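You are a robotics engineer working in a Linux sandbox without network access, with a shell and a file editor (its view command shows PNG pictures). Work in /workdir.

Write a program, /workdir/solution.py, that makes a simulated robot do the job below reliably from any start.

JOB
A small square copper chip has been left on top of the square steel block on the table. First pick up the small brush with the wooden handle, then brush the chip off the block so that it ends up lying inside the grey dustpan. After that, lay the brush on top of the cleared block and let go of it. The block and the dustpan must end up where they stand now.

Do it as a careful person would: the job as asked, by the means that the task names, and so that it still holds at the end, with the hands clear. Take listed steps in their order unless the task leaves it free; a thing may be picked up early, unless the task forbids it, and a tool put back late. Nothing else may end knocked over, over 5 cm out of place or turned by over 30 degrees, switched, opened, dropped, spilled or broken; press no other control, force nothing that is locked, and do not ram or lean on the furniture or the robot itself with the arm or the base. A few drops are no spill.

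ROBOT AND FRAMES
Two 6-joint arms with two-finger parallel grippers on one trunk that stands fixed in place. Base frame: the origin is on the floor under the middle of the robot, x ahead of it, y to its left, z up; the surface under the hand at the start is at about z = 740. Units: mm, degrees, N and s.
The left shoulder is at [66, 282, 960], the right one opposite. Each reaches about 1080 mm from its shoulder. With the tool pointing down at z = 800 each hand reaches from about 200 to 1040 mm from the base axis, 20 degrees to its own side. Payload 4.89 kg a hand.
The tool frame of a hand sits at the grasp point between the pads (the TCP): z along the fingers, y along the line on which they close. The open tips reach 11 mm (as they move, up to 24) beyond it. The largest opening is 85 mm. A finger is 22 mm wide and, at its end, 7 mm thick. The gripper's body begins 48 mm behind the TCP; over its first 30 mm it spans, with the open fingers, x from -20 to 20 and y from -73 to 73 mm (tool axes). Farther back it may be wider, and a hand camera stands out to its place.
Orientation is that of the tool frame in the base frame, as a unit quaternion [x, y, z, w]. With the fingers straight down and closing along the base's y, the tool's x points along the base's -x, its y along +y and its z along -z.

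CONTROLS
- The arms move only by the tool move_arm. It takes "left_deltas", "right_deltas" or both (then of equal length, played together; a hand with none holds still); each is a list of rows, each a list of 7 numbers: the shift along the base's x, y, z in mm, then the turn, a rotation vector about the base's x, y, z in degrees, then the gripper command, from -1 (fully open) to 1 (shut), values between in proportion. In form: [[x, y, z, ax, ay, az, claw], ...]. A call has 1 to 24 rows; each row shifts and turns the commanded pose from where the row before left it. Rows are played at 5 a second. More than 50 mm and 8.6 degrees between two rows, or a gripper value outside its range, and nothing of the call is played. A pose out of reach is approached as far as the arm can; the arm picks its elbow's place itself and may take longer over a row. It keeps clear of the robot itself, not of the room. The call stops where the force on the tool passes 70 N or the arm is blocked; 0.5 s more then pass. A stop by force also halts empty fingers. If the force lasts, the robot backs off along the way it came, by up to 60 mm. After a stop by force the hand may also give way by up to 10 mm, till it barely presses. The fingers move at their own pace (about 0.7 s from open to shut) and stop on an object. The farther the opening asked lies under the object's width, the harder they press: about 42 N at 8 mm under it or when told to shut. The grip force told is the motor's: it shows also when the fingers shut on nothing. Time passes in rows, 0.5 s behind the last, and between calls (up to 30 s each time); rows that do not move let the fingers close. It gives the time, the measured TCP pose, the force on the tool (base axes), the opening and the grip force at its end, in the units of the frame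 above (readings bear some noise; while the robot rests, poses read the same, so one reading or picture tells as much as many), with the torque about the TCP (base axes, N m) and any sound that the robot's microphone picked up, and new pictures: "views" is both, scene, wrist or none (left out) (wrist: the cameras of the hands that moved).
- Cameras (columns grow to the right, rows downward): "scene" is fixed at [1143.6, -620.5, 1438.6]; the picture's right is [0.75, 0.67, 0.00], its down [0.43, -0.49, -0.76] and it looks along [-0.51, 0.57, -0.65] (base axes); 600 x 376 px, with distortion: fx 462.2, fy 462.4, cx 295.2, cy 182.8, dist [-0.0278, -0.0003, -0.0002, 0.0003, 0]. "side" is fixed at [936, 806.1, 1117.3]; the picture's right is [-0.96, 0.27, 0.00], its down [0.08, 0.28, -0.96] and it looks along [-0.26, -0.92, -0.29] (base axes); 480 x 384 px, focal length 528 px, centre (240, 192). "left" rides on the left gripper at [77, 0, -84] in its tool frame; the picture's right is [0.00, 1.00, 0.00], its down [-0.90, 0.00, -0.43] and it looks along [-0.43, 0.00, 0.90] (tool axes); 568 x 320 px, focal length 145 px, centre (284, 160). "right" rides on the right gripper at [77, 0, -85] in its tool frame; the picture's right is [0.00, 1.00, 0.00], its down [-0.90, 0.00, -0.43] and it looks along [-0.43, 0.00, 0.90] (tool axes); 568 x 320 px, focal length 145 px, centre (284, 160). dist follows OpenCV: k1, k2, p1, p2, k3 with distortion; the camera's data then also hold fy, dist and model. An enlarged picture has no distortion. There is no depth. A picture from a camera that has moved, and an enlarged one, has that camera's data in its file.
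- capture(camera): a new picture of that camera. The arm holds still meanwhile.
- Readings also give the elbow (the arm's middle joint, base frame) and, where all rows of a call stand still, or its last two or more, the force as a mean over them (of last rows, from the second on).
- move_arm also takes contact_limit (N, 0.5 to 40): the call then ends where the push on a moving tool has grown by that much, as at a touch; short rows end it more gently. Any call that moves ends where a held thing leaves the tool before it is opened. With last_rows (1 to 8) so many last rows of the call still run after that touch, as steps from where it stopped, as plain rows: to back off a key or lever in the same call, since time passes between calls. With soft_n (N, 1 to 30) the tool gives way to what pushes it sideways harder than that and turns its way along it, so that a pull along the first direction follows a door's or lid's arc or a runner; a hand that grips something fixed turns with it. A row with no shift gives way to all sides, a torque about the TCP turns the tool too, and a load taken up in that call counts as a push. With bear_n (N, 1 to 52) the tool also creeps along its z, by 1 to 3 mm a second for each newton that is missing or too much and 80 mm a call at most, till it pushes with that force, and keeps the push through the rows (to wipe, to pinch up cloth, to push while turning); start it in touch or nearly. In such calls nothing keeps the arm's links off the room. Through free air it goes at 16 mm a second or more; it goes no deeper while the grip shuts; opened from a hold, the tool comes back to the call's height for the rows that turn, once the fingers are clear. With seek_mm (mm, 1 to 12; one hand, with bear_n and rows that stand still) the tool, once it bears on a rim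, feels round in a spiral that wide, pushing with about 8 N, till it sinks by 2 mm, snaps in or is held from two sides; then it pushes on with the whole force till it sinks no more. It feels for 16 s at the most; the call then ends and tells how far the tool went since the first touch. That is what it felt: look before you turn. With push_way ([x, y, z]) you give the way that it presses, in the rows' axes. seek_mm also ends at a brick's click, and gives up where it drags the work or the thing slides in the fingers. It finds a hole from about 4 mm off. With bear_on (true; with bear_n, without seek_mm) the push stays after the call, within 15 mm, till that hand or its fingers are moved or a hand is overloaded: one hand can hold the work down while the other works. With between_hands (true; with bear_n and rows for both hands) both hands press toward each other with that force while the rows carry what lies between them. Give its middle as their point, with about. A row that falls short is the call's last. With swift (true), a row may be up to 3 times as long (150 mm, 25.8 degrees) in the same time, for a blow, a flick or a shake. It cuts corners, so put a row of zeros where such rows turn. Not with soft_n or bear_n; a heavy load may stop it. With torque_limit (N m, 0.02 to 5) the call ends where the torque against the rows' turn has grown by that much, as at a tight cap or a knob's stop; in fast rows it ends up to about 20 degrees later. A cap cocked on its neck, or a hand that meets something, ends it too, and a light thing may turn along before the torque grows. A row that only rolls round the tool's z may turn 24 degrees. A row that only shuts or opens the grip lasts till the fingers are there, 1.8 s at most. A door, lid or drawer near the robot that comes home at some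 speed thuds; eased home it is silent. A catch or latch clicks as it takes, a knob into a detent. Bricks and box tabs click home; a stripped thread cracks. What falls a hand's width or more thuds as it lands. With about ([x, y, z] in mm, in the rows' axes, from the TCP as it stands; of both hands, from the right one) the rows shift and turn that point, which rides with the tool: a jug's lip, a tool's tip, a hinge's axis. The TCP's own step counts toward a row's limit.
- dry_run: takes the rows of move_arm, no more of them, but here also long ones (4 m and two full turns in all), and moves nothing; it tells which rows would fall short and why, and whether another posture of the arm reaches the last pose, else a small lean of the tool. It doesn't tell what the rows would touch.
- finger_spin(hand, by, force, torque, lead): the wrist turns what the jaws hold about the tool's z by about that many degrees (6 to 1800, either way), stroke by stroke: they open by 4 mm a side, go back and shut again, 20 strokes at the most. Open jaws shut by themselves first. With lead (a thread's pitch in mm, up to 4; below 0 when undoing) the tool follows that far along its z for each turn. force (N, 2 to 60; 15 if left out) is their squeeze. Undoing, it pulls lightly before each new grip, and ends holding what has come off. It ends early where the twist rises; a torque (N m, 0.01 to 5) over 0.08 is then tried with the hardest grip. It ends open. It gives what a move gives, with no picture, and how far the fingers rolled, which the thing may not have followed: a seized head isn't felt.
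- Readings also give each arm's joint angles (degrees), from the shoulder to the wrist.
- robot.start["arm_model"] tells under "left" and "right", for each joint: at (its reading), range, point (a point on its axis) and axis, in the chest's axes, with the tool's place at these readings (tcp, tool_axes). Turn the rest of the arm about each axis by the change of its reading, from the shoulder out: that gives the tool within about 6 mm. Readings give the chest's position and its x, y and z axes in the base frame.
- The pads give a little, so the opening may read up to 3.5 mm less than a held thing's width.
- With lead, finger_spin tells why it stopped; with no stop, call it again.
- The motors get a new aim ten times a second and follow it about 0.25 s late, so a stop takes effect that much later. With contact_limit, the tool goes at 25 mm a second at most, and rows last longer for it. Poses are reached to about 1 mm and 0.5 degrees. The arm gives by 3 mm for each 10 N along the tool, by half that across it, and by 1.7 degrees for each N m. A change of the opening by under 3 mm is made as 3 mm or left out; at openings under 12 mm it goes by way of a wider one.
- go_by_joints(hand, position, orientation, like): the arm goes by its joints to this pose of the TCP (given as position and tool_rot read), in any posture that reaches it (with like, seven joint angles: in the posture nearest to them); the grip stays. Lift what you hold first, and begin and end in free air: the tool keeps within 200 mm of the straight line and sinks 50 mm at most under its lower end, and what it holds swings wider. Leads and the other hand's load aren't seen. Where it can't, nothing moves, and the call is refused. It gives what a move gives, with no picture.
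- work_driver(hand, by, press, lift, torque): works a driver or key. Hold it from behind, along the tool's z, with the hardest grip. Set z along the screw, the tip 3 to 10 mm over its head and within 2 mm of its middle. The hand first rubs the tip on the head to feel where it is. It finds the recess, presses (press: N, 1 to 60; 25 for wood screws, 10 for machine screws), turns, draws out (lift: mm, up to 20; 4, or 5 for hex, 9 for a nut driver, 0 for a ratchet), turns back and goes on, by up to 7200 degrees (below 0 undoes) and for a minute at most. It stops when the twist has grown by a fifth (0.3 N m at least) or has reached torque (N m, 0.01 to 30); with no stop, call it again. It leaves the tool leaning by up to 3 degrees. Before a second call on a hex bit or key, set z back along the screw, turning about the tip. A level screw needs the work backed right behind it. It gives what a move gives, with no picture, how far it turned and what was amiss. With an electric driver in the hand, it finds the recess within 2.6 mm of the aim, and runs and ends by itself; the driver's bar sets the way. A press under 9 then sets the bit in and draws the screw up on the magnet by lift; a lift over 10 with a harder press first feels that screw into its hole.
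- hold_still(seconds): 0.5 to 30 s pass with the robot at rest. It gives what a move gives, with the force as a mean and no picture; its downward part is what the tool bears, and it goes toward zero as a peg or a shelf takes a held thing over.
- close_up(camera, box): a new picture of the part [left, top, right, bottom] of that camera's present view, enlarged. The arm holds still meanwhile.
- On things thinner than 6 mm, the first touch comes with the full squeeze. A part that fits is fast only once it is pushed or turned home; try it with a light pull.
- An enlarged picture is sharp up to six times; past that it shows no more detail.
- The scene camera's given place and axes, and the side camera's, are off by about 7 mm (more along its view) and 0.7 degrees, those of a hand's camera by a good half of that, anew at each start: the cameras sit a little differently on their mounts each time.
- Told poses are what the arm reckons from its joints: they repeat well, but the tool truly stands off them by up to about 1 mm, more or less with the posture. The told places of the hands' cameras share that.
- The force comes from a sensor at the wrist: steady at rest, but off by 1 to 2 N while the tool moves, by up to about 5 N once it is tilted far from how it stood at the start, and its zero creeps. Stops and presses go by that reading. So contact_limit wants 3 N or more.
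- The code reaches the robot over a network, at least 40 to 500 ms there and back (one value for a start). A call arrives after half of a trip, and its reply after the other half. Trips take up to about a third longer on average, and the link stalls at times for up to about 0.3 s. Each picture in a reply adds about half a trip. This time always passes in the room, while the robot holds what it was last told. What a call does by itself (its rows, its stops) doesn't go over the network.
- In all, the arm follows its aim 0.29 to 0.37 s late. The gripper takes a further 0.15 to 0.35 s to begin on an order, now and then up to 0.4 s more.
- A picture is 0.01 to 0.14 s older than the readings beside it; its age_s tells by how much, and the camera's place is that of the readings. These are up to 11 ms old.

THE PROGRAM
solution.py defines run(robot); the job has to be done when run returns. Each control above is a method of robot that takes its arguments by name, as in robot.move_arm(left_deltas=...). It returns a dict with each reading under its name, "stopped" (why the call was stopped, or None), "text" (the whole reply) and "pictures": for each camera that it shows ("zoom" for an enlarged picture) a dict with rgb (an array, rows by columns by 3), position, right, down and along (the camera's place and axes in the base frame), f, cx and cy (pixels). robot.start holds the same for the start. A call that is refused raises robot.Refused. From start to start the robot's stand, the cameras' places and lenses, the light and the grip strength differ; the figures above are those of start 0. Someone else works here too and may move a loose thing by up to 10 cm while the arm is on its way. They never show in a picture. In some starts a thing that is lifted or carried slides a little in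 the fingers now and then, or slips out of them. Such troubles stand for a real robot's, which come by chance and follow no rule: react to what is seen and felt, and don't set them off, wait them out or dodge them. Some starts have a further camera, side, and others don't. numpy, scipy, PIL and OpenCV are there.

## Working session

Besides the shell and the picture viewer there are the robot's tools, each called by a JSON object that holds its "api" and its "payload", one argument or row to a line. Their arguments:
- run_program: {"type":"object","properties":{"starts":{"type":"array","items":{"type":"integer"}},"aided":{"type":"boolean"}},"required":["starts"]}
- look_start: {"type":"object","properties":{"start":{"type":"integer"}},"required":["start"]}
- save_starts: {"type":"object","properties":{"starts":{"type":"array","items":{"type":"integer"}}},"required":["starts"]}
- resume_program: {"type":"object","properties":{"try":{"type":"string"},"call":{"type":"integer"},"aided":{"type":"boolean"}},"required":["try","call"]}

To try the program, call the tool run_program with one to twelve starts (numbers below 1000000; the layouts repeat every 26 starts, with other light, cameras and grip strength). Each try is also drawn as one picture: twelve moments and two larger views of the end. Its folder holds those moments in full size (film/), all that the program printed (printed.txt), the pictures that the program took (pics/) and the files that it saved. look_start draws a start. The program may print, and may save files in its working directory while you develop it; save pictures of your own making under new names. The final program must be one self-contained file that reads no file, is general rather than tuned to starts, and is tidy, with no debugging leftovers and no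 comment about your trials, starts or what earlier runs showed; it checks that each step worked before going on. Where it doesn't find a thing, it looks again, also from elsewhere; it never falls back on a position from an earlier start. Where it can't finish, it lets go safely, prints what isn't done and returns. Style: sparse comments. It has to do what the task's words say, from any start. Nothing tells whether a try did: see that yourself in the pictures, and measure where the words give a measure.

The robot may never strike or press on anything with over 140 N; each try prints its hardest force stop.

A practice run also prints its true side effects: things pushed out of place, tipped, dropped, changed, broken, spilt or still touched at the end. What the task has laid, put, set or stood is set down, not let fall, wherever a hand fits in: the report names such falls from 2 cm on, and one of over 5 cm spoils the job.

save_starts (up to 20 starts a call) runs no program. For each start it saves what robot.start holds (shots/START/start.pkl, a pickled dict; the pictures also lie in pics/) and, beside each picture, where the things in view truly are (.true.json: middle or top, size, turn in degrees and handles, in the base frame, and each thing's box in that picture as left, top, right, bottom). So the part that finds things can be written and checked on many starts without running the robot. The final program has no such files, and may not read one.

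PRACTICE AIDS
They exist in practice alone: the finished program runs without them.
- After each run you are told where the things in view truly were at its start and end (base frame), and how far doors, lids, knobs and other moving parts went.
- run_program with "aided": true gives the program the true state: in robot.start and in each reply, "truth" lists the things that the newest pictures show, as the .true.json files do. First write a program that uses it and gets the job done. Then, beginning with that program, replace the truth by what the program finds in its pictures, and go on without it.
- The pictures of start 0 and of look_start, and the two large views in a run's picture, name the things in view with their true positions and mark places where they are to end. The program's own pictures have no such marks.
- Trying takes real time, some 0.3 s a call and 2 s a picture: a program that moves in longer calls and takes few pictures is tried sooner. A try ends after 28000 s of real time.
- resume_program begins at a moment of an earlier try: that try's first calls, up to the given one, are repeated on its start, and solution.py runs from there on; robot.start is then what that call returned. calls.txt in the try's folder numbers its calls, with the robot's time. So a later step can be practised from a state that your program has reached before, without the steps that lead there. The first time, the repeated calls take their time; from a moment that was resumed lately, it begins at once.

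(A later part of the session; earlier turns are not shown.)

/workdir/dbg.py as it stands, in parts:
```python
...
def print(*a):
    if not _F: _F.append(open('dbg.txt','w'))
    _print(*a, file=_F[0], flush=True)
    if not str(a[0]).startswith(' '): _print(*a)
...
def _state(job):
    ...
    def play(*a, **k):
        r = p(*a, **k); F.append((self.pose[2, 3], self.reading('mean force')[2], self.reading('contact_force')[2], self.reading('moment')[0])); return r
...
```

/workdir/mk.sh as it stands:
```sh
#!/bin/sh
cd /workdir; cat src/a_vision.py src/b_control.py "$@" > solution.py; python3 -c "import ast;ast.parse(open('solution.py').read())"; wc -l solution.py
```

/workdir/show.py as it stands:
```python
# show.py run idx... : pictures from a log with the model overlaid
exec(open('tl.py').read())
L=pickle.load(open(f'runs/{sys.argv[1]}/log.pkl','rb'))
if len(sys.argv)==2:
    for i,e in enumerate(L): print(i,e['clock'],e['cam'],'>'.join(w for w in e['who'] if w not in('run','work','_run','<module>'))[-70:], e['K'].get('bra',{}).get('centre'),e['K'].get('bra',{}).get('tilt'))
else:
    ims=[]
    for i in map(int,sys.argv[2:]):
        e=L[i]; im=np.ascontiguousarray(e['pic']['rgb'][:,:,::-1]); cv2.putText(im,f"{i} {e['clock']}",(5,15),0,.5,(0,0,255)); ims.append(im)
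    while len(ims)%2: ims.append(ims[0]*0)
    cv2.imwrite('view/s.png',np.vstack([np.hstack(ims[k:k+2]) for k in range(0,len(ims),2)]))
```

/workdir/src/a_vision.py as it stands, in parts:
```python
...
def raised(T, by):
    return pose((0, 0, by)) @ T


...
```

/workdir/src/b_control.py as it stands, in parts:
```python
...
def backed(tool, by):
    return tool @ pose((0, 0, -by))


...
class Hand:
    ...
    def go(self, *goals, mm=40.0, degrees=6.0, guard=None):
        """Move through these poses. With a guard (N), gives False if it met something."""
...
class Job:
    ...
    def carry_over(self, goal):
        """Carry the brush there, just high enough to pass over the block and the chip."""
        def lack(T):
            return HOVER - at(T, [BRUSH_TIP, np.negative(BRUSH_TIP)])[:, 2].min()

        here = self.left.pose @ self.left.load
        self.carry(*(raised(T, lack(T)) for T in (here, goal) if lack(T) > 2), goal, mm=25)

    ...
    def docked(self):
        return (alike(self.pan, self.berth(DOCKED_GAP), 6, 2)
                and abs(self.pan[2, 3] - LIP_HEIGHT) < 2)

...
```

{"api": "run_program", "payload": {
  "starts": [18,9,25,26,27,28,29,30,31,32,33,34],
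  "aided": true
}}

```text
start 18: the program ran to its end; ended at 312 s after 217 calls; force stops 0; side effects: none; picture: runs/022_start18/film.png
truly, at the start (base frame, mm): brass brush middle [780.0, 235.0, 750.0], turned -180.0 degrees; copper offcut middle [800.0, 20.0, 773.0], turned 90.0 degrees; dustpan top [900.0, -220.0, 745.0], turned 90.0 degrees; steel bench block middle [800.0, 20.0, 755.0], turned 90.0 degrees; dustpan middle [900.0, -258.0, 772.0], turned 90.0 degrees
truly, at the end (base frame, mm): brass brush middle [801.0, 22.0, 780.0], turned 180.0 degrees; copper offcut middle [896.0, -205.0, 747.0], turned 90.0 degrees; dustpan top [901.0, -220.0, 745.0], turned 90.0 degrees; steel bench block middle [800.0, 20.0, 755.0], turned 90.0 degrees; dustpan middle [901.0, -258.0, 772.0], turned 90.0 degrees
Trying again: the brush is not where it was.
Trying again: the left hand lost its hold.
Trying again: the brush met nothing to rest on.
Done.

start 9: the program ran to its end; ended at 261 s after 151 calls; force stops 0; side effects: none; picture: runs/022_start9/film.png
truly, at the start (base frame, mm): brass brush middle [780.0, 185.0, 750.0], turned -180.0 degrees; copper offcut middle [800.0, -30.0, 773.0], turned 90.0 degrees; dustpan top [900.0, -270.0, 745.0], turned 90.0 degrees; steel bench block middle [800.0, -30.0, 755.0], turned 90.0 degrees
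truly, at the end (base frame, mm): brass brush middle [800.0, -28.0, 780.0], turned 179.0 degrees; copper offcut middle [896.0, -256.0, 747.0], turned 90.0 degrees; dustpan top [899.0, -270.0, 745.0], turned 90.0 degrees; steel bench block middle [800.0, -30.0, 755.0], turned 90.0 degrees; dustpan middle [899.0, -308.0, 772.0], turned 90.0 degrees
Trying again: the left hand lost its hold.
Done.

start 25: the program ran to its end; ended at 134 s after 100 calls; force stops 0; side effects: none; picture: runs/022_start25/film.png
truly, at the start (base frame, mm): brass brush middle [780.0, 235.0, 750.0], turned -180.0 degrees; copper offcut middle [800.0, 20.0, 773.0], turned 90.0 degrees; dustpan top [900.0, -220.0, 745.0], turned 90.0 degrees; steel bench block middle [800.0, 20.0, 755.0], turned 90.0 degrees; dustpan middle [900.0, -258.0, 772.0], turned 90.0 degrees
truly, at the end (base frame, mm): brass brush middle [801.0, 23.0, 780.0], turned 179.0 degrees; copper offcut middle [902.0, -207.0, 747.0], turned 90.0 degrees; dustpan top [900.0, -220.0, 745.0], turned 90.0 degrees; steel bench block middle [800.0, 20.0, 755.0], turned 90.0 degrees; dustpan middle [900.0, -258.0, 772.0], turned 90.0 degrees
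Done.

start 26: the program ran to its end; ended at 169 s after 108 calls; force stops 0; side effects: none; picture: runs/022_start26/film.png
truly, at the start (base frame, mm): brass brush middle [780.0, 185.0, 750.0], turned -180.0 degrees; copper offcut middle [800.0, -30.0, 773.0], turned 90.0 degrees; dustpan top [900.0, -270.0, 745.0], turned 90.0 degrees; steel bench block middle [800.0, -30.0, 755.0], turned 90.0 degrees; dustpan middle [900.0, -308.0, 772.0], turned 90.0 degrees
truly, at the end (base frame, mm): brass brush middle [800.0, -28.0, 780.0], turned 179.0 degrees; copper offcut middle [896.0, -257.0, 747.0], turned 90.0 degrees; dustpan top [900.0, -269.0, 745.0], turned 90.0 degrees; steel bench block middle [800.0, -30.0, 755.0], turned 90.0 degrees; dustpan middle [900.0, -307.0, 772.0], turned 90.0 degrees
Done.

start 27: the program ran to its end; ended at 159 s after 119 calls; force stops 0; side effects: none; picture: runs/022_start27/film.png
truly, at the start (base frame, mm): brass brush middle [780.0, 285.0, 750.0], turned -180.0 degrees; copper offcut middle [800.0, 70.0, 773.0], turned 90.0 degrees; dustpan top [900.0, -170.0, 745.0], turned 90.0 degrees; steel bench block middle [800.0, 70.0, 755.0], turned 90.0 degrees; dustpan middle [900.0, -208.0, 772.0], turned 90.0 degrees
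truly, at the end (base frame, mm): brass brush middle [800.0, 72.0, 780.0], turned -180.0 degrees; copper offcut middle [897.0, -155.0, 747.0], turned 90.0 degrees; dustpan top [899.0, -169.0, 745.0], turned 90.0 degrees; steel bench block middle [800.0, 70.0, 755.0], turned 90.0 degrees; dustpan middle [899.0, -207.0, 772.0], turned 90.0 degrees
Trying again: the left hand lost its hold.
Done.

start 28: the program ran to its end; ended at 144 s after 108 calls; force stops 0; side effects: none; picture: runs/022_start28/film.png
truly, at the start (base frame, mm): brass brush middle [780.0, 235.0, 750.0], turned -180.0 degrees; copper offcut middle [800.0, 20.0, 773.0], turned 90.0 degrees; dustpan top [900.0, -220.0, 745.0], turned 90.0 degrees; steel bench block middle [800.0, 20.0, 755.0], turned 90.0 degrees; dustpan middle [900.0, -258.0, 772.0], turned 90.0 degrees
truly, at the end (base frame, mm): brass brush middle [801.0, 25.0, 780.0], turned 180.0 degrees; copper offcut middle [901.0, -202.0, 747.0], turned 90.0 degrees; dustpan top [901.0, -220.0, 745.0], turned 90.0 degrees; steel bench block middle [800.0, 20.0, 755.0], turned 90.0 degrees; dustpan middle [901.0, -258.0, 772.0], turned 90.0 degrees
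Done.

start 29: the program ran to its end; ended at 142 s after 114 calls; force stops 0; side effects: none; picture: runs/022_start29/film.png
truly, at the start (base frame, mm): brass brush middle [780.0, 185.0, 750.0], turned -180.0 degrees; copper offcut middle [800.0, -30.0, 773.0], turned 90.0 degrees; dustpan top [900.0, -270.0, 745.0], turned 90.0 degrees; steel bench block middle [800.0, -30.0, 755.0], turned 90.0 degrees; dustpan middle [900.0, -308.0, 772.0], turned 90.0 degrees
truly, at the end (base frame, mm): brass brush middle [800.0, -28.0, 780.0], turned -180.0 degrees; copper offcut middle [897.0, -256.0, 747.0], turned 90.0 degrees; dustpan top [901.0, -270.0, 745.0], turned 90.0 degrees; steel bench block middle [800.0, -30.0, 755.0], turned 90.0 degrees; dustpan middle [901.0, -308.0, 772.0], turned 90.0 degrees
Trying again: the brush is not where it was.
Done.

start 30: the program ran to its end; ended at 157 s after 124 calls; force stops 0; side effects: none; picture: runs/022_start30/film.png
truly, at the start (base frame, mm): brass brush middle [780.0, 285.0, 750.0], turned -180.0 degrees; copper offcut middle [800.0, 70.0, 773.0], turned 90.0 degrees; dustpan top [900.0, -170.0, 745.0], turned 90.0 degrees; steel bench block middle [800.0, 70.0, 755.0], turned 90.0 degrees; dustpan middle [900.0, -208.0, 772.0], turned 90.0 degrees
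truly, at the end (base frame, mm): brass brush middle [799.0, 71.0, 780.0], turned 179.0 degrees; copper offcut middle [896.0, -160.0, 747.0], turned 91.0 degrees; dustpan top [900.0, -171.0, 745.0], turned 91.0 degrees; steel bench block middle [800.0, 70.0, 755.0], turned 90.0 degrees; dustpan middle [901.0, -209.0, 772.0], turned 91.0 degrees
Trying again: the brush is not where it was.
Done.

start 31: the program ran to its end; ended at 135 s after 113 calls; force stops 0; side effects: none; picture: runs/022_start31/film.png
truly, at the start (base frame, mm): brass brush middle [780.0, 235.0, 750.0], turned -180.0 degrees; copper offcut middle [800.0, 20.0, 773.0], turned 90.0 degrees; dustpan top [900.0, -220.0, 745.0], turned 90.0 degrees; steel bench block middle [800.0, 20.0, 755.0], turned 90.0 degrees; dustpan middle [900.0, -258.0, 772.0], turned 90.0 degrees
truly, at the end (base frame, mm): brass brush middle [801.0, 21.0, 780.0], turned -180.0 degrees; copper offcut middle [897.0, -210.0, 747.0], turned 89.0 degrees; dustpan top [900.0, -220.0, 745.0], turned 90.0 degrees; steel bench block middle [800.0, 20.0, 755.0], turned 90.0 degrees; dustpan middle [900.0, -258.0, 772.0], turned 90.0 degrees
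Trying again: the brush is not where it was.
Done.

start 32: the program ran to its end; ended at 146 s after 102 calls; force stops 0; side effects: none; picture: runs/022_start32/film.png
truly, at the start (base frame, mm): brass brush middle [780.0, 185.0, 750.0], turned -180.0 degrees; copper offcut middle [800.0, -30.0, 773.0], turned 90.0 degrees; dustpan top [900.0, -270.0, 745.0], turned 90.0 degrees; steel bench block middle [800.0, -30.0, 755.0], turned 90.0 degrees; dustpan middle [900.0, -308.0, 772.0], turned 90.0 degrees
truly, at the end (base frame, mm): brass brush middle [802.0, -28.0, 780.0], turned 179.0 degrees; copper offcut middle [897.0, -257.0, 747.0], turned 90.0 degrees; dustpan top [899.0, -270.0, 745.0], turned 91.0 degrees; steel bench block middle [800.0, -30.0, 755.0], turned 90.0 degrees; dustpan middle [899.0, -308.0, 772.0], turned 91.0 degrees
Done.

start 33: the program ran to its end; ended at 173 s after 102 calls; force stops 0; side effects: none; picture: runs/022_start33/film.png
truly, at the start (base frame, mm): brass brush middle [780.0, 285.0, 750.0], turned -180.0 degrees; copper offcut middle [800.0, 70.0, 773.0], turned 90.0 degrees; dustpan top [900.0, -170.0, 745.0], turned 90.0 degrees; steel bench block middle [800.0, 70.0, 755.0], turned 90.0 degrees
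truly, at the end (base frame, mm): brass brush middle [801.0, 72.0, 780.0], turned -180.0 degrees; copper offcut middle [896.0, -156.0, 747.0], turned 91.0 degrees; dustpan top [899.0, -170.0, 745.0], turned 90.0 degrees; steel bench block middle [800.0, 70.0, 755.0], turned 90.0 degrees; dustpan middle [900.0, -207.0, 772.0], turned 90.0 degrees
Done.

start 34: the program ran to its end; ended at 215 s after 132 calls; force stops 0; side effects: none; picture: runs/022_start34/film.png
truly, at the start (base frame, mm): brass brush middle [780.0, 235.0, 750.0], turned -180.0 degrees; copper offcut middle [800.0, 20.0, 773.0], turned 90.0 degrees; dustpan top [900.0, -220.0, 745.0], turned 90.0 degrees; steel bench block middle [800.0, 20.0, 755.0], turned 90.0 degrees; dustpan middle [900.0, -258.0, 772.0], turned 90.0 degrees
truly, at the end (base frame, mm): brass brush middle [801.0, 22.0, 780.0], turned -180.0 degrees; copper offcut middle [897.0, -207.0, 747.0], turned 92.0 degrees; dustpan top [900.0, -220.0, 745.0], turned 90.0 degrees; steel bench block middle [800.0, 20.0, 755.0], turned 90.0 degrees; dustpan middle [900.0, -257.0, 772.0], turned 90.0 degrees
Done.
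```

```bash
cd /workdir && grep -v "low share" runs/022_start18/dbg.txt | sed 's/| block[^|]*//; s/| pan[^|]*//' | cut -c1-210 | head -40; echo; grep -v "low share\|sink" runs/022_start34/dbg.txt | cut -c1-190
```

```text
     7.8 see_chip     True brush [  3.3  17.3 -10.7] p-0/0 | chip [8.4 8.2 0.5] true in -106,100 z773
     7.8 survey        brush [  3.3  17.3 -10.7] p-0/0 | chip [8.4 8.2 0.5] true in -106,100 z773
    14.9 locate_brush 0 brush [0.9 2.9 0.3] p-0/0 | chip [8.4 8.2 0.5] true in -106,100 z773
    19.1 grasp_brush RAISED the brush is not where it was
Trying again: the brush is not where it was.
    27.4 locate_brush 0 brush [0.5 2.7 0.3] p-0/0 | chip [8.4 8.2 0.5] true in -106,100 z773
    37.0 grasp_brush   brush [-0.5  2.7 -0.7] p-0/0 | chip [8.4 8.2 0.5] true in -106,100 z773
   STOP 39.1 stopped in row 6 (left hand): the held thing left the tool; the commanded pose is now the measured one
Trying again: the left hand lost its hold.
    52.9 locate_brush -1 brush [0.2 3.6 0.3] p-0/180 | chip [8.4 8.2 0.5] true in -106,100 z773
    61.2 grasp_brush   brush [ 0.2  3.6 -0.7] p-0/180 | chip [8.4 8.2 0.5] true in -106,100 z773
     sink 0.0:0.00/0.0/0.00 -2.0:-0.03/0.0/-0.05 -3.3:-0.34/-0.2/-0.06 -4.7:-0.48/-0.6/-0.01 -6.2:-0.71/-0.8/-0.07 -7.7:-0.37/-0.3/-0.04 -8.7:0.43/0.5/-0.06 -8.7:3.84/3.8/-0.16 -9.0:5.60/5.7/-0.14 grip 27.7
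   106.0 turn_brush    brush [1.6 3.8 1.3] p0/90 | chip [8.4 8.2 0.5] true in -106,100 z773
   113.2 locate_brush -1 brush [2.9 2.9 1.3] p0/90 | chip [8.4 8.2 0.5] true in -106,100 z773
   121.6 grasp_brush   brush [1.9 3.9 1.3] p0/90 | chip [8.4 8.2 0.5] true in -106,100 z773
     sink 0.0:0.00/0.0/0.00 -1.6:-0.05/-0.2/0.03 -3.2:0.16/0.2/-0.02 -4.7:0.32/0.2/-0.03 -5.2:2.28/2.4/-0.15 -5.2:5.34/5.3/0.03 grip 27.2
   162.3 turn_brush    brush [0.6 3.8 0.3] p0/0 | chip [8.4 8.2 0.5] true in -106,100 z773
   169.5 locate_brush 0 brush [2.  1.6 0.3] p-0/0 | chip [8.4 8.2 0.5] true in -106,100 z773
   178.0 grasp_brush   brush [ 2.   2.6 -0.7] p-0/0 | chip [8.4 8.2 0.5] true in -106,100 z773
   181.2 check_hold    brush [0.5 3.1 0.5] p17/18 | chip [8.4 8.2 0.5] true in -106,100 z773
   181.2 see_chip     True brush [0.5 3.1 0.5] p17/18 | chip [-0.  -2.5  0.5] true in -106,100 z773
   194.1 take_pan      brush [0.5 3.1 0.5] p17/18 | chip [-0.  -2.5  0.5] true in -106,100 z773
   199.6 move_pan     True brush [-0.5  3.1  0.5] p17/18 | chip [-0.  -2.5  0.5] true in -74,3 z773
   202.6 move_pan     True brush [0.5 3.1 0.5] p17/18 | chip [-0.  -2.5  0.5] true in -75,-5 z773
   205.0 move_pan     True brush [0.5 3.1 0.5] p17/18 | chip [-0.  -2.5  0.5] true in -75,-3 z773
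   208.2 move_pan     True brush [0.5 3.1 0.5] p17/18 | chip [-0.  -2.5  0.5] true in -54,1 z773
   210.5 check_hold    brush [-0.4  2.1  1.6] p16/15 | chip [-0.  -2.5  0.5] true in -54,1 z773
   212.1 see_chip     True brush [-0.4  2.1  1.6] p16/15 | chip [-0.1 -2.   0.5] true in -54,1 z773
     sink 0.0:0.00/0.0/0.00 -1.1:0.53/0.9/0.06 -2.3:0.42/0.6/-0.04 -4.4:0.33/-0.1/0.01 -6.1:-0.09/0.0/0.02 -7.3:0.09/-0.7/-0.07 -8.7:0.39/0.5/-0.04 -9.8:0.26/0.1/-0.03 -12.1:-0.05/0.1/-0.10 -13.3:-0.16/-0.6/-0.
   238.1 touch_down RAISED the brush met nothing to rest on
   238.1 stroke RAISED the brush met nothing to rest on
Trying again: the brush met nothing to rest on.
   240.7 check_hold    brush [ 0.3  1.4 -0.4] p7/7 | chip [-0.1 -2.   0.5] true in -52,-2 z773
   242.3 see_chip     True brush [ 0.3  1.4 -0.4] p7/7 | chip [ 0.7 -2.8  0.5] true in -52,-2 z773
     sink 0.0:0.00/0.0/0.00 -1.0:-0.08/0.0/-0.05 -3.2:-0.29/-0.4/-0.12 -4.4:-0.19/0.1/-0.12 -5.8:-0.07/-0.4/-0.10 -7.8:-0.04/0.2/-0.07 -8.3:1.23/1.2/-0.28 -9.3:2.80/2.6/-0.33 grip 27.6
   256.3 touch_down   -0.9 brush [0.8 1.9 8.7] p15/14 | chip [ 0.7 -2.8  0.5] true in -53,-3 z773
   259.4 stroke        brush [0.4 1.8 1.3] p16/15 | chip [  0.7 172.2  14.5] true in 121,1 z759
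   263.6 check_hold    brush [-0.4  2.6 -0.6] p14/14 | chip [  0.7 172.2  14.5] true in 121,1 z759
   266.4 see_chip     True brush [-0.4  2.6 -0.6] p14/14 | chip [-0.2  2.2  1. ] true in 122,-0 z759
   271.0 move_pan     True brush [-0.4  2.6 -0.6] p14/14 | chip [-1.2 23.2 13. ] true in 120,1 z747

     9.2 see_chip     True brush [-7.6 11.9 -7.1] p0/0 | block [0.6 2.1] y0.1 | pan [-8.1 -0.9  0. ] lip 740.0/740.0 | chip [-6.1  2.4  0.5] true in -106,100 z773
     9.2 survey        brush [-7.6 11.9 -7.1] p0/0 | block [0.6 2.1] y0.1 | pan [-8.1 -0.9  0. ] lip 740.0/740.0 | chip [-6.1  2.4  0.5] true in -106,100 z773
    19.4 locate_brush 0 brush [0.4 3.9 0.3] p0/0 | block [0.6 2.1] y0.1 | pan [-8.1 -0.9  0. ] lip 740.0/740.0 | chip [-6.1  2.4  0.5] true in -106,100 z773
    31.5 grasp_brush   brush [-0.6  3.9 -0.7] p0/1 | block [0.6 2.1] y0.1 | pan [-8.1 -0.9  0. ] lip 740.0/740.0 | chip [-6.1  2.4  0.5] true in -106,100 z773
    35.8 check_hold    brush [-0.8  4.2  0.9] p17/17 | block [0.6 2.1] y0.1 | pan [-8.1 -0.9  0. ] lip 740.0/740.0 | chip [-6.1  2.4  0.5] true in -106,100 z773
    35.8 see_chip     True brush [-0.8  4.2  0.9] p17/17 | block [0.6 2.1] y0.1 | pan [-8.1 -0.9  0. ] lip 740.0/740.0 | chip [-0.4  1.1  0.5] true in -106,100 z773
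    53.3 take_pan      brush [-0.8  3.2  0.9] p17/17 | block [0.6 2.1] y0.1 | pan [0.6 0.7 0. ] lip 740.0/740.0 | chip [-0.4  1.1  0.5] true in -106,100 z773
    60.4 move_pan     True brush [-0.8  3.2  0.9] p17/17 | block [0.6 2.1] y0.1 | pan [-0.1  1.2  0.4] lip 741.1/740.0 | chip [-0.4  1.1  0.5] true in -73,6 z773
    64.7 move_pan     True brush [0.2 3.2 0.9] p17/17 | block [0.6 2.1] y0.1 | pan [1.2 1.  0.4] lip 759.2/758.0 | chip [-0.4  1.1  0.5] true in -74,-4 z773
    68.3 move_pan     True brush [0.2 3.2 0.9] p17/17 | block [0.6 2.1] y0.1 | pan [0.9 0.6 0. ] lip 765.9/765.7 | chip [-0.4  1.1  0.5] true in -74,0 z773
    72.9 move_pan     True brush [-0.8  3.2  0.9] p17/17 | block [0.6 2.1] y0.1 | pan [0.9 0.4 0.6] lip 764.8/763.1 | chip [-0.4  1.1  0.5] true in -52,-1 z773
    76.5 check_hold    brush [-0.4  3.7  0.8] p15/15 | block [0.6 2.1] y0.1 | pan [0.9 0.4 0.6] lip 764.8/763.1 | chip [-0.4  1.1  0.5] true in -52,-1 z773
    79.0 see_chip     True brush [-0.4  3.7  0.8] p15/15 | block [0.6 2.1] y0.1 | pan [0.6 0.3 0.9] lip 765.5/763.1 | chip [-0.3  1.3  0.5] true in -52,-1 z773
    93.1 touch_down   2.6 brush [0.2 5.4 5.9] p15/15 | block [0.6 2.1] y0.1 | pan [0.6 0.3 0.9] lip 765.5/763.1 | chip [-0.3  1.3  0.5] true in -52,-1 z773
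    96.9 stroke        brush [-0.   3.8  0.9] p15/15 | block [0.6 2.1] y0.1 | pan [0.6 0.3 0.9] lip 765.5/763.1 | chip [ -1.3 117.3   9.5] true in 64,-2 z764
   102.2 check_hold    brush [-0.2  3.6  0.3] p14/15 | block [0.6 2.1] y0.1 | pan [0.6 0.3 0.9] lip 765.5/763.1 | chip [ -1.3 117.3   9.5] true in 64,-2 z764
   106.4 see_chip     True brush [-0.2  3.6  0.3] p14/15 | block [0.6 2.1] y0.1 | pan [0.6 0.5 0.2] lip 763.8/763.1 | chip [0.4 1.4 1.1] true in 64,-2 z764
   111.3 move_pan     True brush [-0.2  3.6  0.3] p14/15 | block [0.6 2.1] y0.1 | pan [-0.7  1.4  0.4] lip 764.3/763.1 | chip [-0.6  2.4  1.1] true in 64,-1 z764
   114.8 move_pan     True brush [-0.2  3.6  0.3] p14/15 | block [0.6 2.1] y0.1 | pan [-0.5  1.3  1.1] lip 766.1/763.1 | chip [-0.6  2.4  0.1] true in 65,-2 z765
   118.3 check_hold    brush [-0.3  3.4  1. ] p16/16 | block [0.6 2.1] y0.1 | pan [-0.5  1.3  1.1] lip 766.1/763.1 | chip [-0.6  2.4  0.1] true in 65,-2 z765
   122.5 see_chip     True brush [-0.3  3.4  1. ] p16/16 | block [0.6 2.1] y0.1 | pan [0.7 1.1 0.9] lip 765.6/763.1 | chip [1.  2.9 1.5] true in 65,-2 z765
   140.9 touch_down   -2.1 brush [-0.7  3.7 10.3] p15/15 | block [0.6 2.1] y0.1 | pan [0.7 0.1 1.9] lip 765.6/760.6 | chip [0.  1.9 3.5] true in 65,-3 z763
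   143.6 stroke        brush [-0.4  4.3 -0.1] p15/15 | block [0.6 2.1] y0.1 | pan [0.7 0.1 0.9] lip 765.6/763.1 | chip [-1.  61.9  9.5] true in 125,-3 z757
   149.0 check_hold    brush [-0.1  4.1  0.7] p14/15 | block [0.6 2.1] y0.1 | pan [0.7 1.1 0.9] lip 765.6/763.1 | chip [-1.  62.9  8.5] true in 125,-3 z758
   153.1 see_chip     True brush [-0.1  4.1  0.7] p14/15 | block [0.6 2.1] y0.1 | pan [0.1 1.6 0.9] lip 765.5/763.1 | chip [0.7 1.6 1. ] true in 125,-3 z758
   159.5 move_pan     True brush [-0.1  4.1  0.7] p14/15 | block [0.6 2.1] y0.1 | pan [0.2 0.7 0.4] lip 741.1/740.0 | chip [-0.3 22.6 12. ] true in 124,-3 z747
   165.3 move_pan     True brush [-0.1  4.1  1.7] p14/15 | block [0.6 2.1] y0.1 | pan [1.2 0.3 0.3] lip 740.7/740.0 | chip [-90.3  52.6  12. ] true in 121,3 z747
   169.1 move_pan     True brush [-0.1  4.1  1.7] p14/15 | block [0.6 2.1] y0.1 | pan [0.3 1.2 0.5] lip 741.2/740.0 | chip [-92.3  51.6  11. ] true in 120,3 z748
   176.9 see_chip     True brush [-0.1  4.1  1.7] p14/15 | block [0.6 2.1] y0.1 | pan [0.3 2.4 0. ] lip 740.0/740.0 | chip [0.2 2.5 1. ] true in 120,3 z747
   180.9 check_hold    brush [-0.1  3.5  0.6] p16/16 | block [0.6 2.1] y0.1 | pan [0.3 2.4 0. ] lip 740.0/740.0 | chip [0.2 2.5 1. ] true in 120,3 z747
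   198.0 touch_down   1.7 brush [-0.4  3.6  5.9] p-0/0 | block [0.6 2.1] y0.1 | pan [0.3 2.4 0. ] lip 740.0/740.0 | chip [0.2 2.5 1. ] true in 120,3 z747
   203.4 set_down      brush [-0.4  3.1  0.3] p-0/0 | block [0.6 2.1] y0.1 | pan [0.3 2.4 0. ] lip 740.0/740.0 | chip [0.2 2.5 1. ] true in 120,3 z747
   210.4 locate_brush 0 brush [0.1 3.2 0.3] p-0/0 | block [0.6 2.1] y0.1 | pan [0.3 2.4 0. ] lip 740.0/740.0 | chip [0.2 2.5 1. ] true in 120,3 z747
Done.
```

```bash
cd /workdir && grep -B1 "touch_down RAISED" runs/022_start18/dbg.txt | head -1; for d in runs/022_start*; do grep -B1 "touch_down" $d/dbg.txt | awk '/sink/{n=NF; s=""; for(i=(n-5>2?n-5:2);i<=n;i++) s=s" "$i; last=s} /touch_down/{print $3, "|", last}' | head -1; done
```

```text
     sink 0.0:0.00/0.0/0.00 -1.1:0.53/0.9/0.06 -2.3:0.42/0.6/-0.04 -4.4:0.33/-0.1/0.01 -6.1:-0.09/0.0/0.02 -7.3:0.09/-0.7/-0.07 -8.7:0.39/0.5/-0.04 -9.8:0.26/0.1/-0.03 -12.1:-0.05/0.1/-0.10 -13.3:-0.16/-0.6/-0.13 -14.6:-0.37/-0.4/-0.06 -16.0:-0.05/0.1/-0.06 -17.1:-0.15/-0.1/-0.04 -19.7:0.11/-0.5/-0.05 -21.1:-0.89/-1.2/0.04 -22.3:-0.26/-0.6/-0.08 grip 27.4
RAISED |  -17.1:-0.15/-0.1/-0.04 -19.7:0.11/-0.5/-0.05 -21.1:-0.89/-1.2/0.04 -22.3:-0.26/-0.6/-0.08 grip 27.4
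1.7 |  -2.4:-0.12/-0.4/-0.02 -4.4:-0.11/0.1/0.03 -5.5:0.16/0.2/0.04 -6.4:1.64/1.2/-0.20 grip 42.5
0.7 |  -3.2:-0.18/-0.1/-0.03 -4.2:0.36/0.7/0.01 -6.4:0.51/0.7/0.10 -7.2:1.62/1.7/-0.12 grip 26.1
1.9 |  -2.1:0.27/0.2/0.00 -4.5:-0.06/-0.2/0.02 -5.3:0.23/0.1/-0.01 -6.4:2.12/2.5/-0.37 grip 38.5
-0.3 |  -4.3:-0.02/-0.2/-0.01 -5.4:-0.32/-0.6/-0.01 -7.5:0.17/0.0/0.11 -8.2:1.42/1.6/-0.12 grip 41.9
-0.5 |  -4.6:-0.10/-0.1/-0.02 -5.7:-0.13/-0.2/-0.04 -7.7:0.12/0.0/-0.11 -8.2:1.32/1.3/-0.26 grip 28.8
0.9 |  -4.4:-0.06/0.3/0.02 -5.5:-0.47/-0.2/-0.09 -6.7:1.00/1.4/-0.22 -7.6:2.25/2.4/-0.32 grip 25.1
0.9 |  -3.4:-0.21/-0.2/-0.01 -5.1:-0.05/0.0/0.03 -6.3:0.18/-0.1/0.08 -7.1:1.55/1.8/-0.24 grip 44.5
2.4 |  -1.2:0.10/0.2/0.09 -2.8:0.22/0.2/0.08 -4.0:0.07/0.2/0.05 -5.6:1.81/2.0/-0.16 grip 21.2
1.8 |  -3.1:0.14/0.2/0.05 -4.5:0.09/0.3/0.12 -6.0:1.19/1.4/-0.05 -6.5:2.53/2.6/-0.21 grip 26.4
2.6 |  -1.1:-0.08/0.0/0.02 -3.0:-0.06/0.0/-0.04 -4.2:-0.01/0.1/-0.03 -5.3:1.60/2.6/-0.22 grip 20.5
2.1 |  -2.6:-0.33/-0.4/-0.03 -4.9:-0.26/-0.4/0.02 -5.7:0.83/1.0/-0.14 -6.5:3.22/3.4/-0.35 grip 32.7
```

```bash
cd /workdir && cat > x5.py <<'EOF'

import os
_N = int(os.getcwd().split('start')[-1]) if 'start' in os.getcwd().split('/')[-1] else int(abs(hash(os.getcwd())))
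_done = []
def _drop(job, hand, tag):
    if _done: return
    _done.append(1)
    load = hand.load; hand.load = None
    hand.claw = 0.1; hand.play(np.zeros((3, 6)))
    hand.go(backed(hand.pose, 40))
    hand.claw = 1.0; hand.play(np.zeros((3, 6)))
    print('INJECT', tag, _state(job)); hand.load = load
    hand.play(np.zeros((1, 6)))
FAULT = None
_hv, _td, _st, _sd = Job.hover, Job.touch_down, Job.stroke, Job.set_down
def hv(self):
    v = _hv(self)
    if FAULT == 0 and self.right.load is not None and self.docked(): _drop(self, self.left, 'hover docked')
    if FAULT == 4 and self.right.load is not None and self.docked(): _drop(self, self.right, 'pan docked')
    if FAULT == 5 and self.chip_in: _drop(self, self.left, 'hover before lay')
    return v
def td(self, goal, force):
    if FAULT == 3 and force > 2 and self.chip_in and not _done:
        self.carry_over(raised(goal, 18)); _drop(self, self.left, 'over block')
    r = _td(self, goal, force)
    if FAULT == 1 and force < 2: _drop(self, self.left, 'at touch')
    return r
_carry = Job.carry
def carry(self, *goals, **how):
    if how.get('mm') == 49 and not _done and FAULT in (2, 6, 7, 8):
        n = {2: 4, 6: 7, 7: len(goals), 8: len(goals)}[FAULT]
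        _carry(self, *goals[:n], **how); _drop(self, self.right if FAULT == 8 else self.left, 'stroke %d of %d' % (n, len(goals)))
    return _carry(self, *goals, **how)
Job.hover, Job.touch_down, Job.carry = hv, td, carry
_run2 = run
def run(robot):
    global FAULT
    FAULT = _N % 9; print('FAULT', FAULT, os.getcwd()[-20:])
    _run2(robot)
EOF
./mk.sh dbg.py x5.py
```

```text
1204 solution.py
```

{"api": "run_program", "payload": {
  "starts": [0,1,2,3,4,5,6,7,8],
  "aided": true
}}

```text
start 0: the program ran to its end; ended at 150 s after 123 calls; force stops 0; side effects: none; picture: runs/023_start0/film.png
truly, at the start (base frame, mm): brass brush middle [780.0, 185.0, 750.0], turned -180.0 degrees; copper offcut middle [800.0, -30.0, 773.0], turned 90.0 degrees; dustpan top [900.0, -270.0, 745.0], turned 90.0 degrees; steel bench block middle [800.0, -30.0, 755.0], turned 90.0 degrees; dustpan middle [900.0, -308.0, 772.0], turned 90.0 degrees
truly, at the end (base frame, mm): brass brush middle [800.0, -27.0, 780.0], turned 180.0 degrees; copper offcut middle [900.0, -256.0, 747.0], turned 90.0 degrees; dustpan top [899.0, -269.0, 745.0], turned 90.0 degrees; steel bench block middle [800.0, -30.0, 755.0], turned 90.0 degrees; dustpan middle [899.0, -307.0, 772.0], turned 90.0 degrees
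FAULT 0 kdir/runs/023_start0
INJECT hover docked brush [ 1.1 -8.2 69.3] p15/0 | block [-0.5  1.7] y-0.0 | pan [-0.1  1.  -0.1] lip 765.6/765.7 | chip [-0.6 -0.6  0.5] true in -53,0 z773
Trying again: the left hand lost its hold.
Done.

start 1: the program ran to its end; ended at 223 s after 174 calls; force stops 0; side effects: none; picture: runs/023_start1/film.png
truly, at the start (base frame, mm): brass brush middle [780.0, 285.0, 750.0], turned -180.0 degrees; copper offcut middle [800.0, 70.0, 773.0], turned 90.0 degrees; dustpan top [900.0, -170.0, 745.0], turned 90.0 degrees; steel bench block middle [800.0, 70.0, 755.0], turned 90.0 degrees; dustpan middle [900.0, -208.0, 772.0], turned 90.0 degrees
truly, at the end (base frame, mm): brass brush middle [800.0, 72.0, 780.0], turned -180.0 degrees; copper offcut middle [900.0, -156.0, 747.0], turned 90.0 degrees; dustpan top [901.0, -171.0, 745.0], turned 90.0 degrees; steel bench block middle [800.0, 70.0, 755.0], turned 90.0 degrees; dustpan middle [901.0, -209.0, 772.0], turned 90.0 degrees
FAULT 1 kdir/runs/023_start1
INJECT at touch brush [ 0.2 -6.5 41.6] p15/12 | block [0.1 0.8] y0.3 | pan [-0.8  1.6  0.1] lip 765.9/765.7 | chip [ 0.2 -2.2  0.5] true in -53,2 z773
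Trying again: the left hand lost its hold.
Done.

start 2: the program ran to its end; ended at 252 s after 187 calls; force stops 0; side effects: none; picture: runs/023_start2/film.png
truly, at the start (base frame, mm): brass brush middle [780.0, 235.0, 750.0], turned -180.0 degrees; copper offcut middle [800.0, 20.0, 773.0], turned 90.0 degrees; dustpan top [900.0, -220.0, 745.0], turned 90.0 degrees; steel bench block middle [800.0, 20.0, 755.0], turned 90.0 degrees; dustpan middle [900.0, -258.0, 772.0], turned 90.0 degrees
truly, at the end (base frame, mm): brass brush middle [799.0, 23.0, 780.0], turned 180.0 degrees; copper offcut middle [899.0, -208.0, 747.0], turned 90.0 degrees; dustpan top [900.0, -220.0, 745.0], turned 90.0 degrees; steel bench block middle [800.0, 19.0, 755.0], turned 90.0 degrees; dustpan middle [900.0, -258.0, 772.0], turned 90.0 degrees
FAULT 2 kdir/runs/023_start2
INJECT stroke 4 of 11 brush [ 2.5 -6.8 30.8] p15/15 | block [-0.5  1.8] y0.0 | pan [-0.1  1.1  0.4] lip 766.8/765.7 | chip [ 0.6 34.6  0.5] true in -18,0 z773
Trying again: the left hand lost its hold.
Done.

start 3: the program ran to its end; ended at 160 s after 132 calls; force stops 0; side effects: none; picture: runs/023_start3/film.png
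truly, at the start (base frame, mm): brass brush middle [780.0, 185.0, 750.0], turned -180.0 degrees; copper offcut middle [800.0, -30.0, 773.0], turned 90.0 degrees; dustpan top [900.0, -270.0, 745.0], turned 90.0 degrees; steel bench block middle [800.0, -30.0, 755.0], turned 90.0 degrees
truly, at the end (base frame, mm): brass brush middle [801.0, -29.0, 780.0], turned 180.0 degrees; copper offcut middle [899.0, -257.0, 747.0], turned 90.0 degrees; dustpan top [900.0, -269.0, 745.0], turned 90.0 degrees; steel bench block middle [800.0, -30.0, 755.0], turned 90.0 degrees; dustpan middle [900.0, -307.0, 772.0], turned 90.0 degrees
FAULT 3 kdir/runs/023_start3
Trying again: the brush is not where it was.
INJECT over block brush [ 0.5  0.2 18.3] p0/0 | block [0.4 0.3] y-0.1 | pan [-0.5  2.9  0. ] lip 740.0/740.0 | chip [0.3 2.3 1. ] true in 121,1 z747
Trying again: the left hand lost its hold.
Done.

start 4: the program ran to its end; ended at 270 s after 218 calls; force stops 4, the hardest at 91 N; side effects: none; picture: runs/023_start4/film.png
truly, at the start (base frame, mm): brass brush middle [780.0, 285.0, 750.0], turned -180.0 degrees; copper offcut middle [800.0, 70.0, 773.0], turned 90.0 degrees; dustpan top [900.0, -170.0, 745.0], turned 90.0 degrees; steel bench block middle [800.0, 70.0, 755.0], turned 90.0 degrees; dustpan middle [900.0, -208.0, 772.0], turned 90.0 degrees
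truly, at the end (base frame, mm): brass brush middle [801.0, 72.0, 780.0], turned 180.0 degrees; copper offcut middle [897.0, -155.0, 747.0], turned 91.0 degrees; dustpan top [901.0, -169.0, 745.0], turned 90.0 degrees; steel bench block middle [800.0, 70.0, 755.0], turned 90.0 degrees; dustpan middle [901.0, -207.0, 772.0], turned 90.0 degrees; plastic chair middle [908.0, -250.0, 403.0], turned -178.0 degrees
FAULT 4 kdir/runs/023_start4
Trying again: the brush is not where it was.
Trying again: the right hand was stopped.
Trying again: the right hand was stopped.
Trying again: the right hand was stopped.
Trying again: the right hand lost its hold.
INJECT pan docked brush [-0.5  2.6  0.8] p16/16 | block [0.  2.2] y-0.3 | pan [ 0.4 -0.3  6.9] lip 765.5/747.7 | chip [-0.7  0.9  0.5] true in -51,0 z773
Trying again: the dustpan is not where it should be.
Done.

start 5: the program ran to its end; ended at 182 s after 139 calls; force stops 0; side effects: none; picture: runs/023_start5/film.png
truly, at the start (base frame, mm): brass brush middle [780.0, 235.0, 750.0], turned -180.0 degrees; copper offcut middle [800.0, 20.0, 773.0], turned 90.0 degrees; dustpan top [900.0, -220.0, 745.0], turned 90.0 degrees; steel bench block middle [800.0, 20.0, 755.0], turned 90.0 degrees; dustpan middle [900.0, -258.0, 772.0], turned 90.0 degrees
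truly, at the end (base frame, mm): brass brush middle [799.0, 24.0, 780.0], turned -180.0 degrees; copper offcut middle [897.0, -206.0, 747.0], turned 92.0 degrees; dustpan top [901.0, -220.0, 745.0], turned 90.0 degrees; steel bench block middle [800.0, 20.0, 755.0], turned 90.0 degrees; dustpan middle [901.0, -258.0, 772.0], turned 90.0 degrees
FAULT 5 kdir/runs/023_start5
Trying again: the brush is not where it was.
INJECT hover before lay brush [-0.2 -0.5 68.6] p15/0 | block [-0.1  1.9] y0.1 | pan [-0.7  1.8  0. ] lip 740.0/740.0 | chip [-0.4  1.6  1. ] true in 120,4 z747
Trying again: the left hand lost its hold.
Done.

start 6: the program ran to its end; ended at 186 s after 149 calls; force stops 0; side effects: none; picture: runs/023_start6/film.png
truly, at the start (base frame, mm): brass brush middle [780.0, 185.0, 750.0], turned -180.0 degrees; copper offcut middle [800.0, -30.0, 773.0], turned 90.0 degrees; dustpan top [900.0, -270.0, 745.0], turned 90.0 degrees; steel bench block middle [800.0, -30.0, 755.0], turned 90.0 degrees; dustpan middle [900.0, -308.0, 772.0], turned 90.0 degrees
truly, at the end (base frame, mm): brass brush middle [800.0, -27.0, 780.0], turned 180.0 degrees; copper offcut middle [897.0, -254.0, 747.0], turned 91.0 degrees; dustpan top [900.0, -270.0, 745.0], turned 90.0 degrees; steel bench block middle [800.0, -30.0, 755.0], turned 90.0 degrees; dustpan middle [900.0, -307.0, 772.0], turned 90.0 degrees
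FAULT 6 kdir/runs/023_start6
INJECT stroke 7 of 11 brush [-0.5 -4.5 23.7] p15/0 | block [-0.1  0.7] y-0.0 | pan [-0.1  1.4  1.1] lip 766.2/763.1 | chip [-1.  91.6  3.5] true in 40,-1 z770
Trying again: the left hand lost its hold.
Done.

start 7: the program ran to its end; ended at 164 s after 126 calls; force stops 0; side effects: none; picture: runs/023_start7/film.png
truly, at the start (base frame, mm): brass brush middle [780.0, 285.0, 750.0], turned -180.0 degrees; copper offcut middle [800.0, 70.0, 773.0], turned 90.0 degrees; dustpan top [900.0, -170.0, 745.0], turned 90.0 degrees; steel bench block middle [800.0, 70.0, 755.0], turned 90.0 degrees
truly, at the end (base frame, mm): brass brush middle [800.0, 71.0, 780.0], turned 180.0 degrees; copper offcut middle [900.0, -156.0, 747.0], turned 89.0 degrees; dustpan top [901.0, -170.0, 745.0], turned 90.0 degrees; steel bench block middle [800.0, 70.0, 755.0], turned 90.0 degrees; dustpan middle [900.0, -208.0, 772.0], turned 90.0 degrees
FAULT 7 kdir/runs/023_start7
INJECT stroke 11 of 11 brush [ 0.3 -1.3 12.4] p16/5 | block [0.5 0.4] y0.1 | pan [-0.   1.2  1.7] lip 767.5/763.1 | chip [  0.9 172.1  15.5] true in 120,1 z758
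Trying again: the left hand lost its hold.
Done.

start 8: the program ran to its end; ended at 147 s after 115 calls; force stops 0; side effects: none; picture: runs/023_start8/film.png
truly, at the start (base frame, mm): brass brush middle [780.0, 235.0, 750.0], turned -180.0 degrees; copper offcut middle [800.0, 20.0, 773.0], turned 90.0 degrees; dustpan top [900.0, -220.0, 745.0], turned 90.0 degrees; steel bench block middle [800.0, 20.0, 755.0], turned 90.0 degrees; dustpan middle [900.0, -258.0, 772.0], turned 90.0 degrees
truly, at the end (base frame, mm): brass brush middle [799.0, 22.0, 780.0], turned 180.0 degrees; copper offcut middle [897.0, -202.0, 747.0], turned 92.0 degrees; dustpan top [900.0, -220.0, 745.0], turned 90.0 degrees; steel bench block middle [800.0, 20.0, 755.0], turned 90.0 degrees; dustpan middle [900.0, -258.0, 772.0], turned 90.0 degrees
FAULT 8 kdir/runs/023_start8
INJECT stroke 11 of 11 brush [ 0.4  0.4 -0.3] p15/15 | block [-0.4  0.1] y-0.2 | pan [-2.2  0.4  7.3] lip 766.7/747.7 | chip [ -3.8 171.5  22.5] true in 120,-3 z751
Done.
```

```bash
cd /workdir && grep -v "sink" runs/023_start4/dbg.txt | sed 's/brush \[[^|]*|//; s/| chip.*//' | cut -c1-200 | head -50; python3 show.py 023_start4 | grep right | head -20
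```

```text
FAULT 4 kdir/runs/023_start4
     7.9 see_chip     True  block [0.  2.2] y-0.3 | pan [ -9.9 -11.2   0. ] lip 740.0/740.0 
     7.9 survey         block [0.  2.2] y-0.3 | pan [ -9.9 -11.2   0. ] lip 740.0/740.0 
    15.6 locate_brush 0  block [0.  2.2] y-0.3 | pan [ -9.9 -11.2   0. ] lip 740.0/740.0 
     low share brush 0.00 grasp_brush
    20.2 grasp_brush RAISED the brush is not where it was
Trying again: the brush is not where it was.
    29.1 locate_brush 0  block [0.  2.2] y-0.3 | pan [ -9.9 -11.2   0. ] lip 740.0/740.0 
    39.4 grasp_brush    block [0.  2.2] y-0.3 | pan [ -9.9 -11.2   0. ] lip 740.0/740.0 
    43.2 check_hold     block [0.  2.2] y-0.3 | pan [ -9.9 -11.2   0. ] lip 740.0/740.0 
    43.2 see_chip     True  block [0.  2.2] y-0.3 | pan [ -9.9 -11.2   0. ] lip 740.0/740.0 
    60.7 take_pan       block [0.  2.2] y-0.3 | pan [-0.4  1.8  0. ] lip 740.0/740.0 
    66.6 move_pan     True  block [0.  2.2] y-0.3 | pan [0.2 0.6 0.1] lip 740.2/740.0 
    69.9 move_pan     True  block [0.  2.2] y-0.3 | pan [ 0.   1.1 -0.1] lip 742.4/742.6 
    73.3 move_pan     True  block [0.  2.2] y-0.3 | pan [-0.3  1.  -0.9] lip 740.2/742.6 
    76.7 move_pan     True  block [0.  2.2] y-0.3 | pan [-0.3  1.9 -0. ] lip 763.2/763.1 
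    79.2 move_pan     True  block [0.  2.2] y-0.3 | pan [0.3 1.5 0.2] lip 763.7/763.1 
    81.7 move_pan     True  block [0.  2.2] y-0.3 | pan [0.  1.1 0.3] lip 764.0/763.1 
    84.2 move_pan     True  block [0.  2.2] y-0.3 | pan [-0.3  1.6 -0.2] lip 762.8/763.1 
   STOP 85.5 stopped in row 1 (right hand): the force on the tool passed its limit at 70 N (the readings are from after the
    85.5 move_pan RAISED the right hand was stopped
Trying again: the right hand was stopped.
    87.5 check_hold     block [0.  2.2] y-0.3 | pan [0.6 2.1 2.8] lip 764.1/758.0 
    89.3 see_chip     True  block [0.  2.2] y-0.3 | pan [-0.1  1.1  0. ] lip 758.1/758.0 
   STOP 90.7 stopped in row 1 (right hand): the force on the tool passed its limit at 70 N (the readings are from after the
   STOP 92.5 stopped in row 3 (right hand): the force on the tool passed its limit at 70 N (the readings are from after the
    92.5 move_pan RAISED the right hand was stopped
Trying again: the right hand was stopped.
    94.5 check_hold     block [0.  2.2] y-0.3 | pan [-0.3  1.7  0.6] lip 754.1/752.9 
    96.3 see_chip     True  block [0.  2.2] y-0.3 | pan [-0.8  1.6 -0.2] lip 752.4/752.9 
   100.5 move_pan     True  block [0.  2.2] y-0.3 | pan [-0.5  1.7  0.2] lip 753.4/752.9 
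   103.5 move_pan     True  block [0.  2.2] y-0.3 | pan [-0.1  1.9 -0.6] lip 751.4/752.9 
   STOP 105.3 stopped in row 3 (right hand): the force on the tool passed its limit at 91 N (the readings are from after the
   105.3 move_pan RAISED the right hand was stopped
Trying again: the right hand was stopped.
   107.4 check_hold     block [0.  2.2] y-0.3 | pan [17.7 -1.5  1.2] lip 748.1/742.6 
   109.1 see_chip     True  block [0.  2.2] y-0.3 | pan [ 0.5  2.  -1. ] lip 740.0/742.6 
   114.2 move_pan     True  block [0.  2.2] y-0.3 | pan [-0.6  1.5 -1. ] lip 740.0/742.6 
   STOP 116.3 stopped in row 5 (right hand): the held thing left the tool; the commanded pose is now the measured one
   116.3 move_pan RAISED the right hand lost its hold
Trying again: the right hand lost its hold.
   122.2 check_hold     block [0.  2.2] y-0.3 | pan [ 4.7 -4.1 -0.5] lip 739.3/740.0 
   122.2 see_chip     True  block [0.  2.2] y-0.3 | pan [ 4.7 -4.1 -0.5] lip 739.3/740.0 
   137.3 take_pan       block [0.  2.2] y-0.3 | pan [-0.8  1.4  0. ] lip 740.1/740.0 
     low share dustpan 0.61 see_pan
   142.0 move_pan     True  block [0.  2.2] y-0.3 | pan [-1.5  0.9  0. ] lip 740.0/740.0 
   145.3 move_pan     True  block [0.  2.2] y-0.3 | pan [-1.1  1.5  0.5] lip 759.3/758.0 
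   148.1 move_pan     True  block [0.  2.2] y-0.3 | pan [-0.8  1.9 -0.2] lip 767.9/768.3 
   150.6 move_pan     True  block [0.  2.2] y-0.3 | pan [-1.5  0.9 -0.1] lip 765.6/765.7 
   154.1 move_pan     True  block [0.  2.2] y-0.3 | pan [-0.6  0.7 -0.1] lip 765.5/765.7 
11 49.5 right sweep>hold_pan>take_pan>approach [801.0, 238.0, 819.0] 15
12 52.3 right sweep>hold_pan>take_pan>approach [801.0, 238.0, 819.0] 15
13 58.6 right sweep>hold_pan>take_pan>see_pan [801.0, 238.0, 819.0] 15
14 61.9 right sweep>hold_pan>see_pan [801.0, 238.0, 819.0] 15
15 66.6 right sweep>dock_pan>slide_pan>move_pan>see_pan [801.0, 238.0, 819.0] 15
16 69.9 right sweep>dock_pan>move_pan>see_pan [801.0, 238.0, 819.0] 15
17 73.3 right sweep>dock_pan>move_pan>see_pan [801.0, 238.0, 819.0] 15
18 76.7 right sweep>dock_pan>move_pan>see_pan [801.0, 238.0, 819.0] 15
19 79.2 right sweep>dock_pan>move_pan>see_pan [801.0, 238.0, 819.0] 15
20 81.7 right sweep>dock_pan>move_pan>see_pan [801.0, 238.0, 819.0] 15
21 84.2 right sweep>dock_pan>move_pan>see_pan [801.0, 238.0, 819.0] 15
23 89.3 right sweep>hold_pan>see_pan [801.0, 231.0, 818.0] 15
24 90.7 right sweep>hold_pan>see_pan [802.0, 231.0, 818.0] 15
26 96.3 right sweep>hold_pan>see_pan [801.0, 231.0, 818.0] 15
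27 97.8 right sweep>hold_pan>see_pan [801.0, 231.0, 818.0] 15
28 100.5 right sweep>dock_pan>move_pan>see_pan [801.0, 231.0, 819.0] 15
29 103.5 right sweep>dock_pan>move_pan>see_pan [801.0, 231.0, 819.0] 15
31 109.1 right sweep>hold_pan>see_pan [799.0, 231.0, 817.0] 15
32 110.7 right sweep>hold_pan>see_pan [799.0, 231.0, 817.0] 15
33 114.2 right sweep>dock_pan>slide_pan>move_pan>see_pan [799.0, 231.0, 817.0] 15
```

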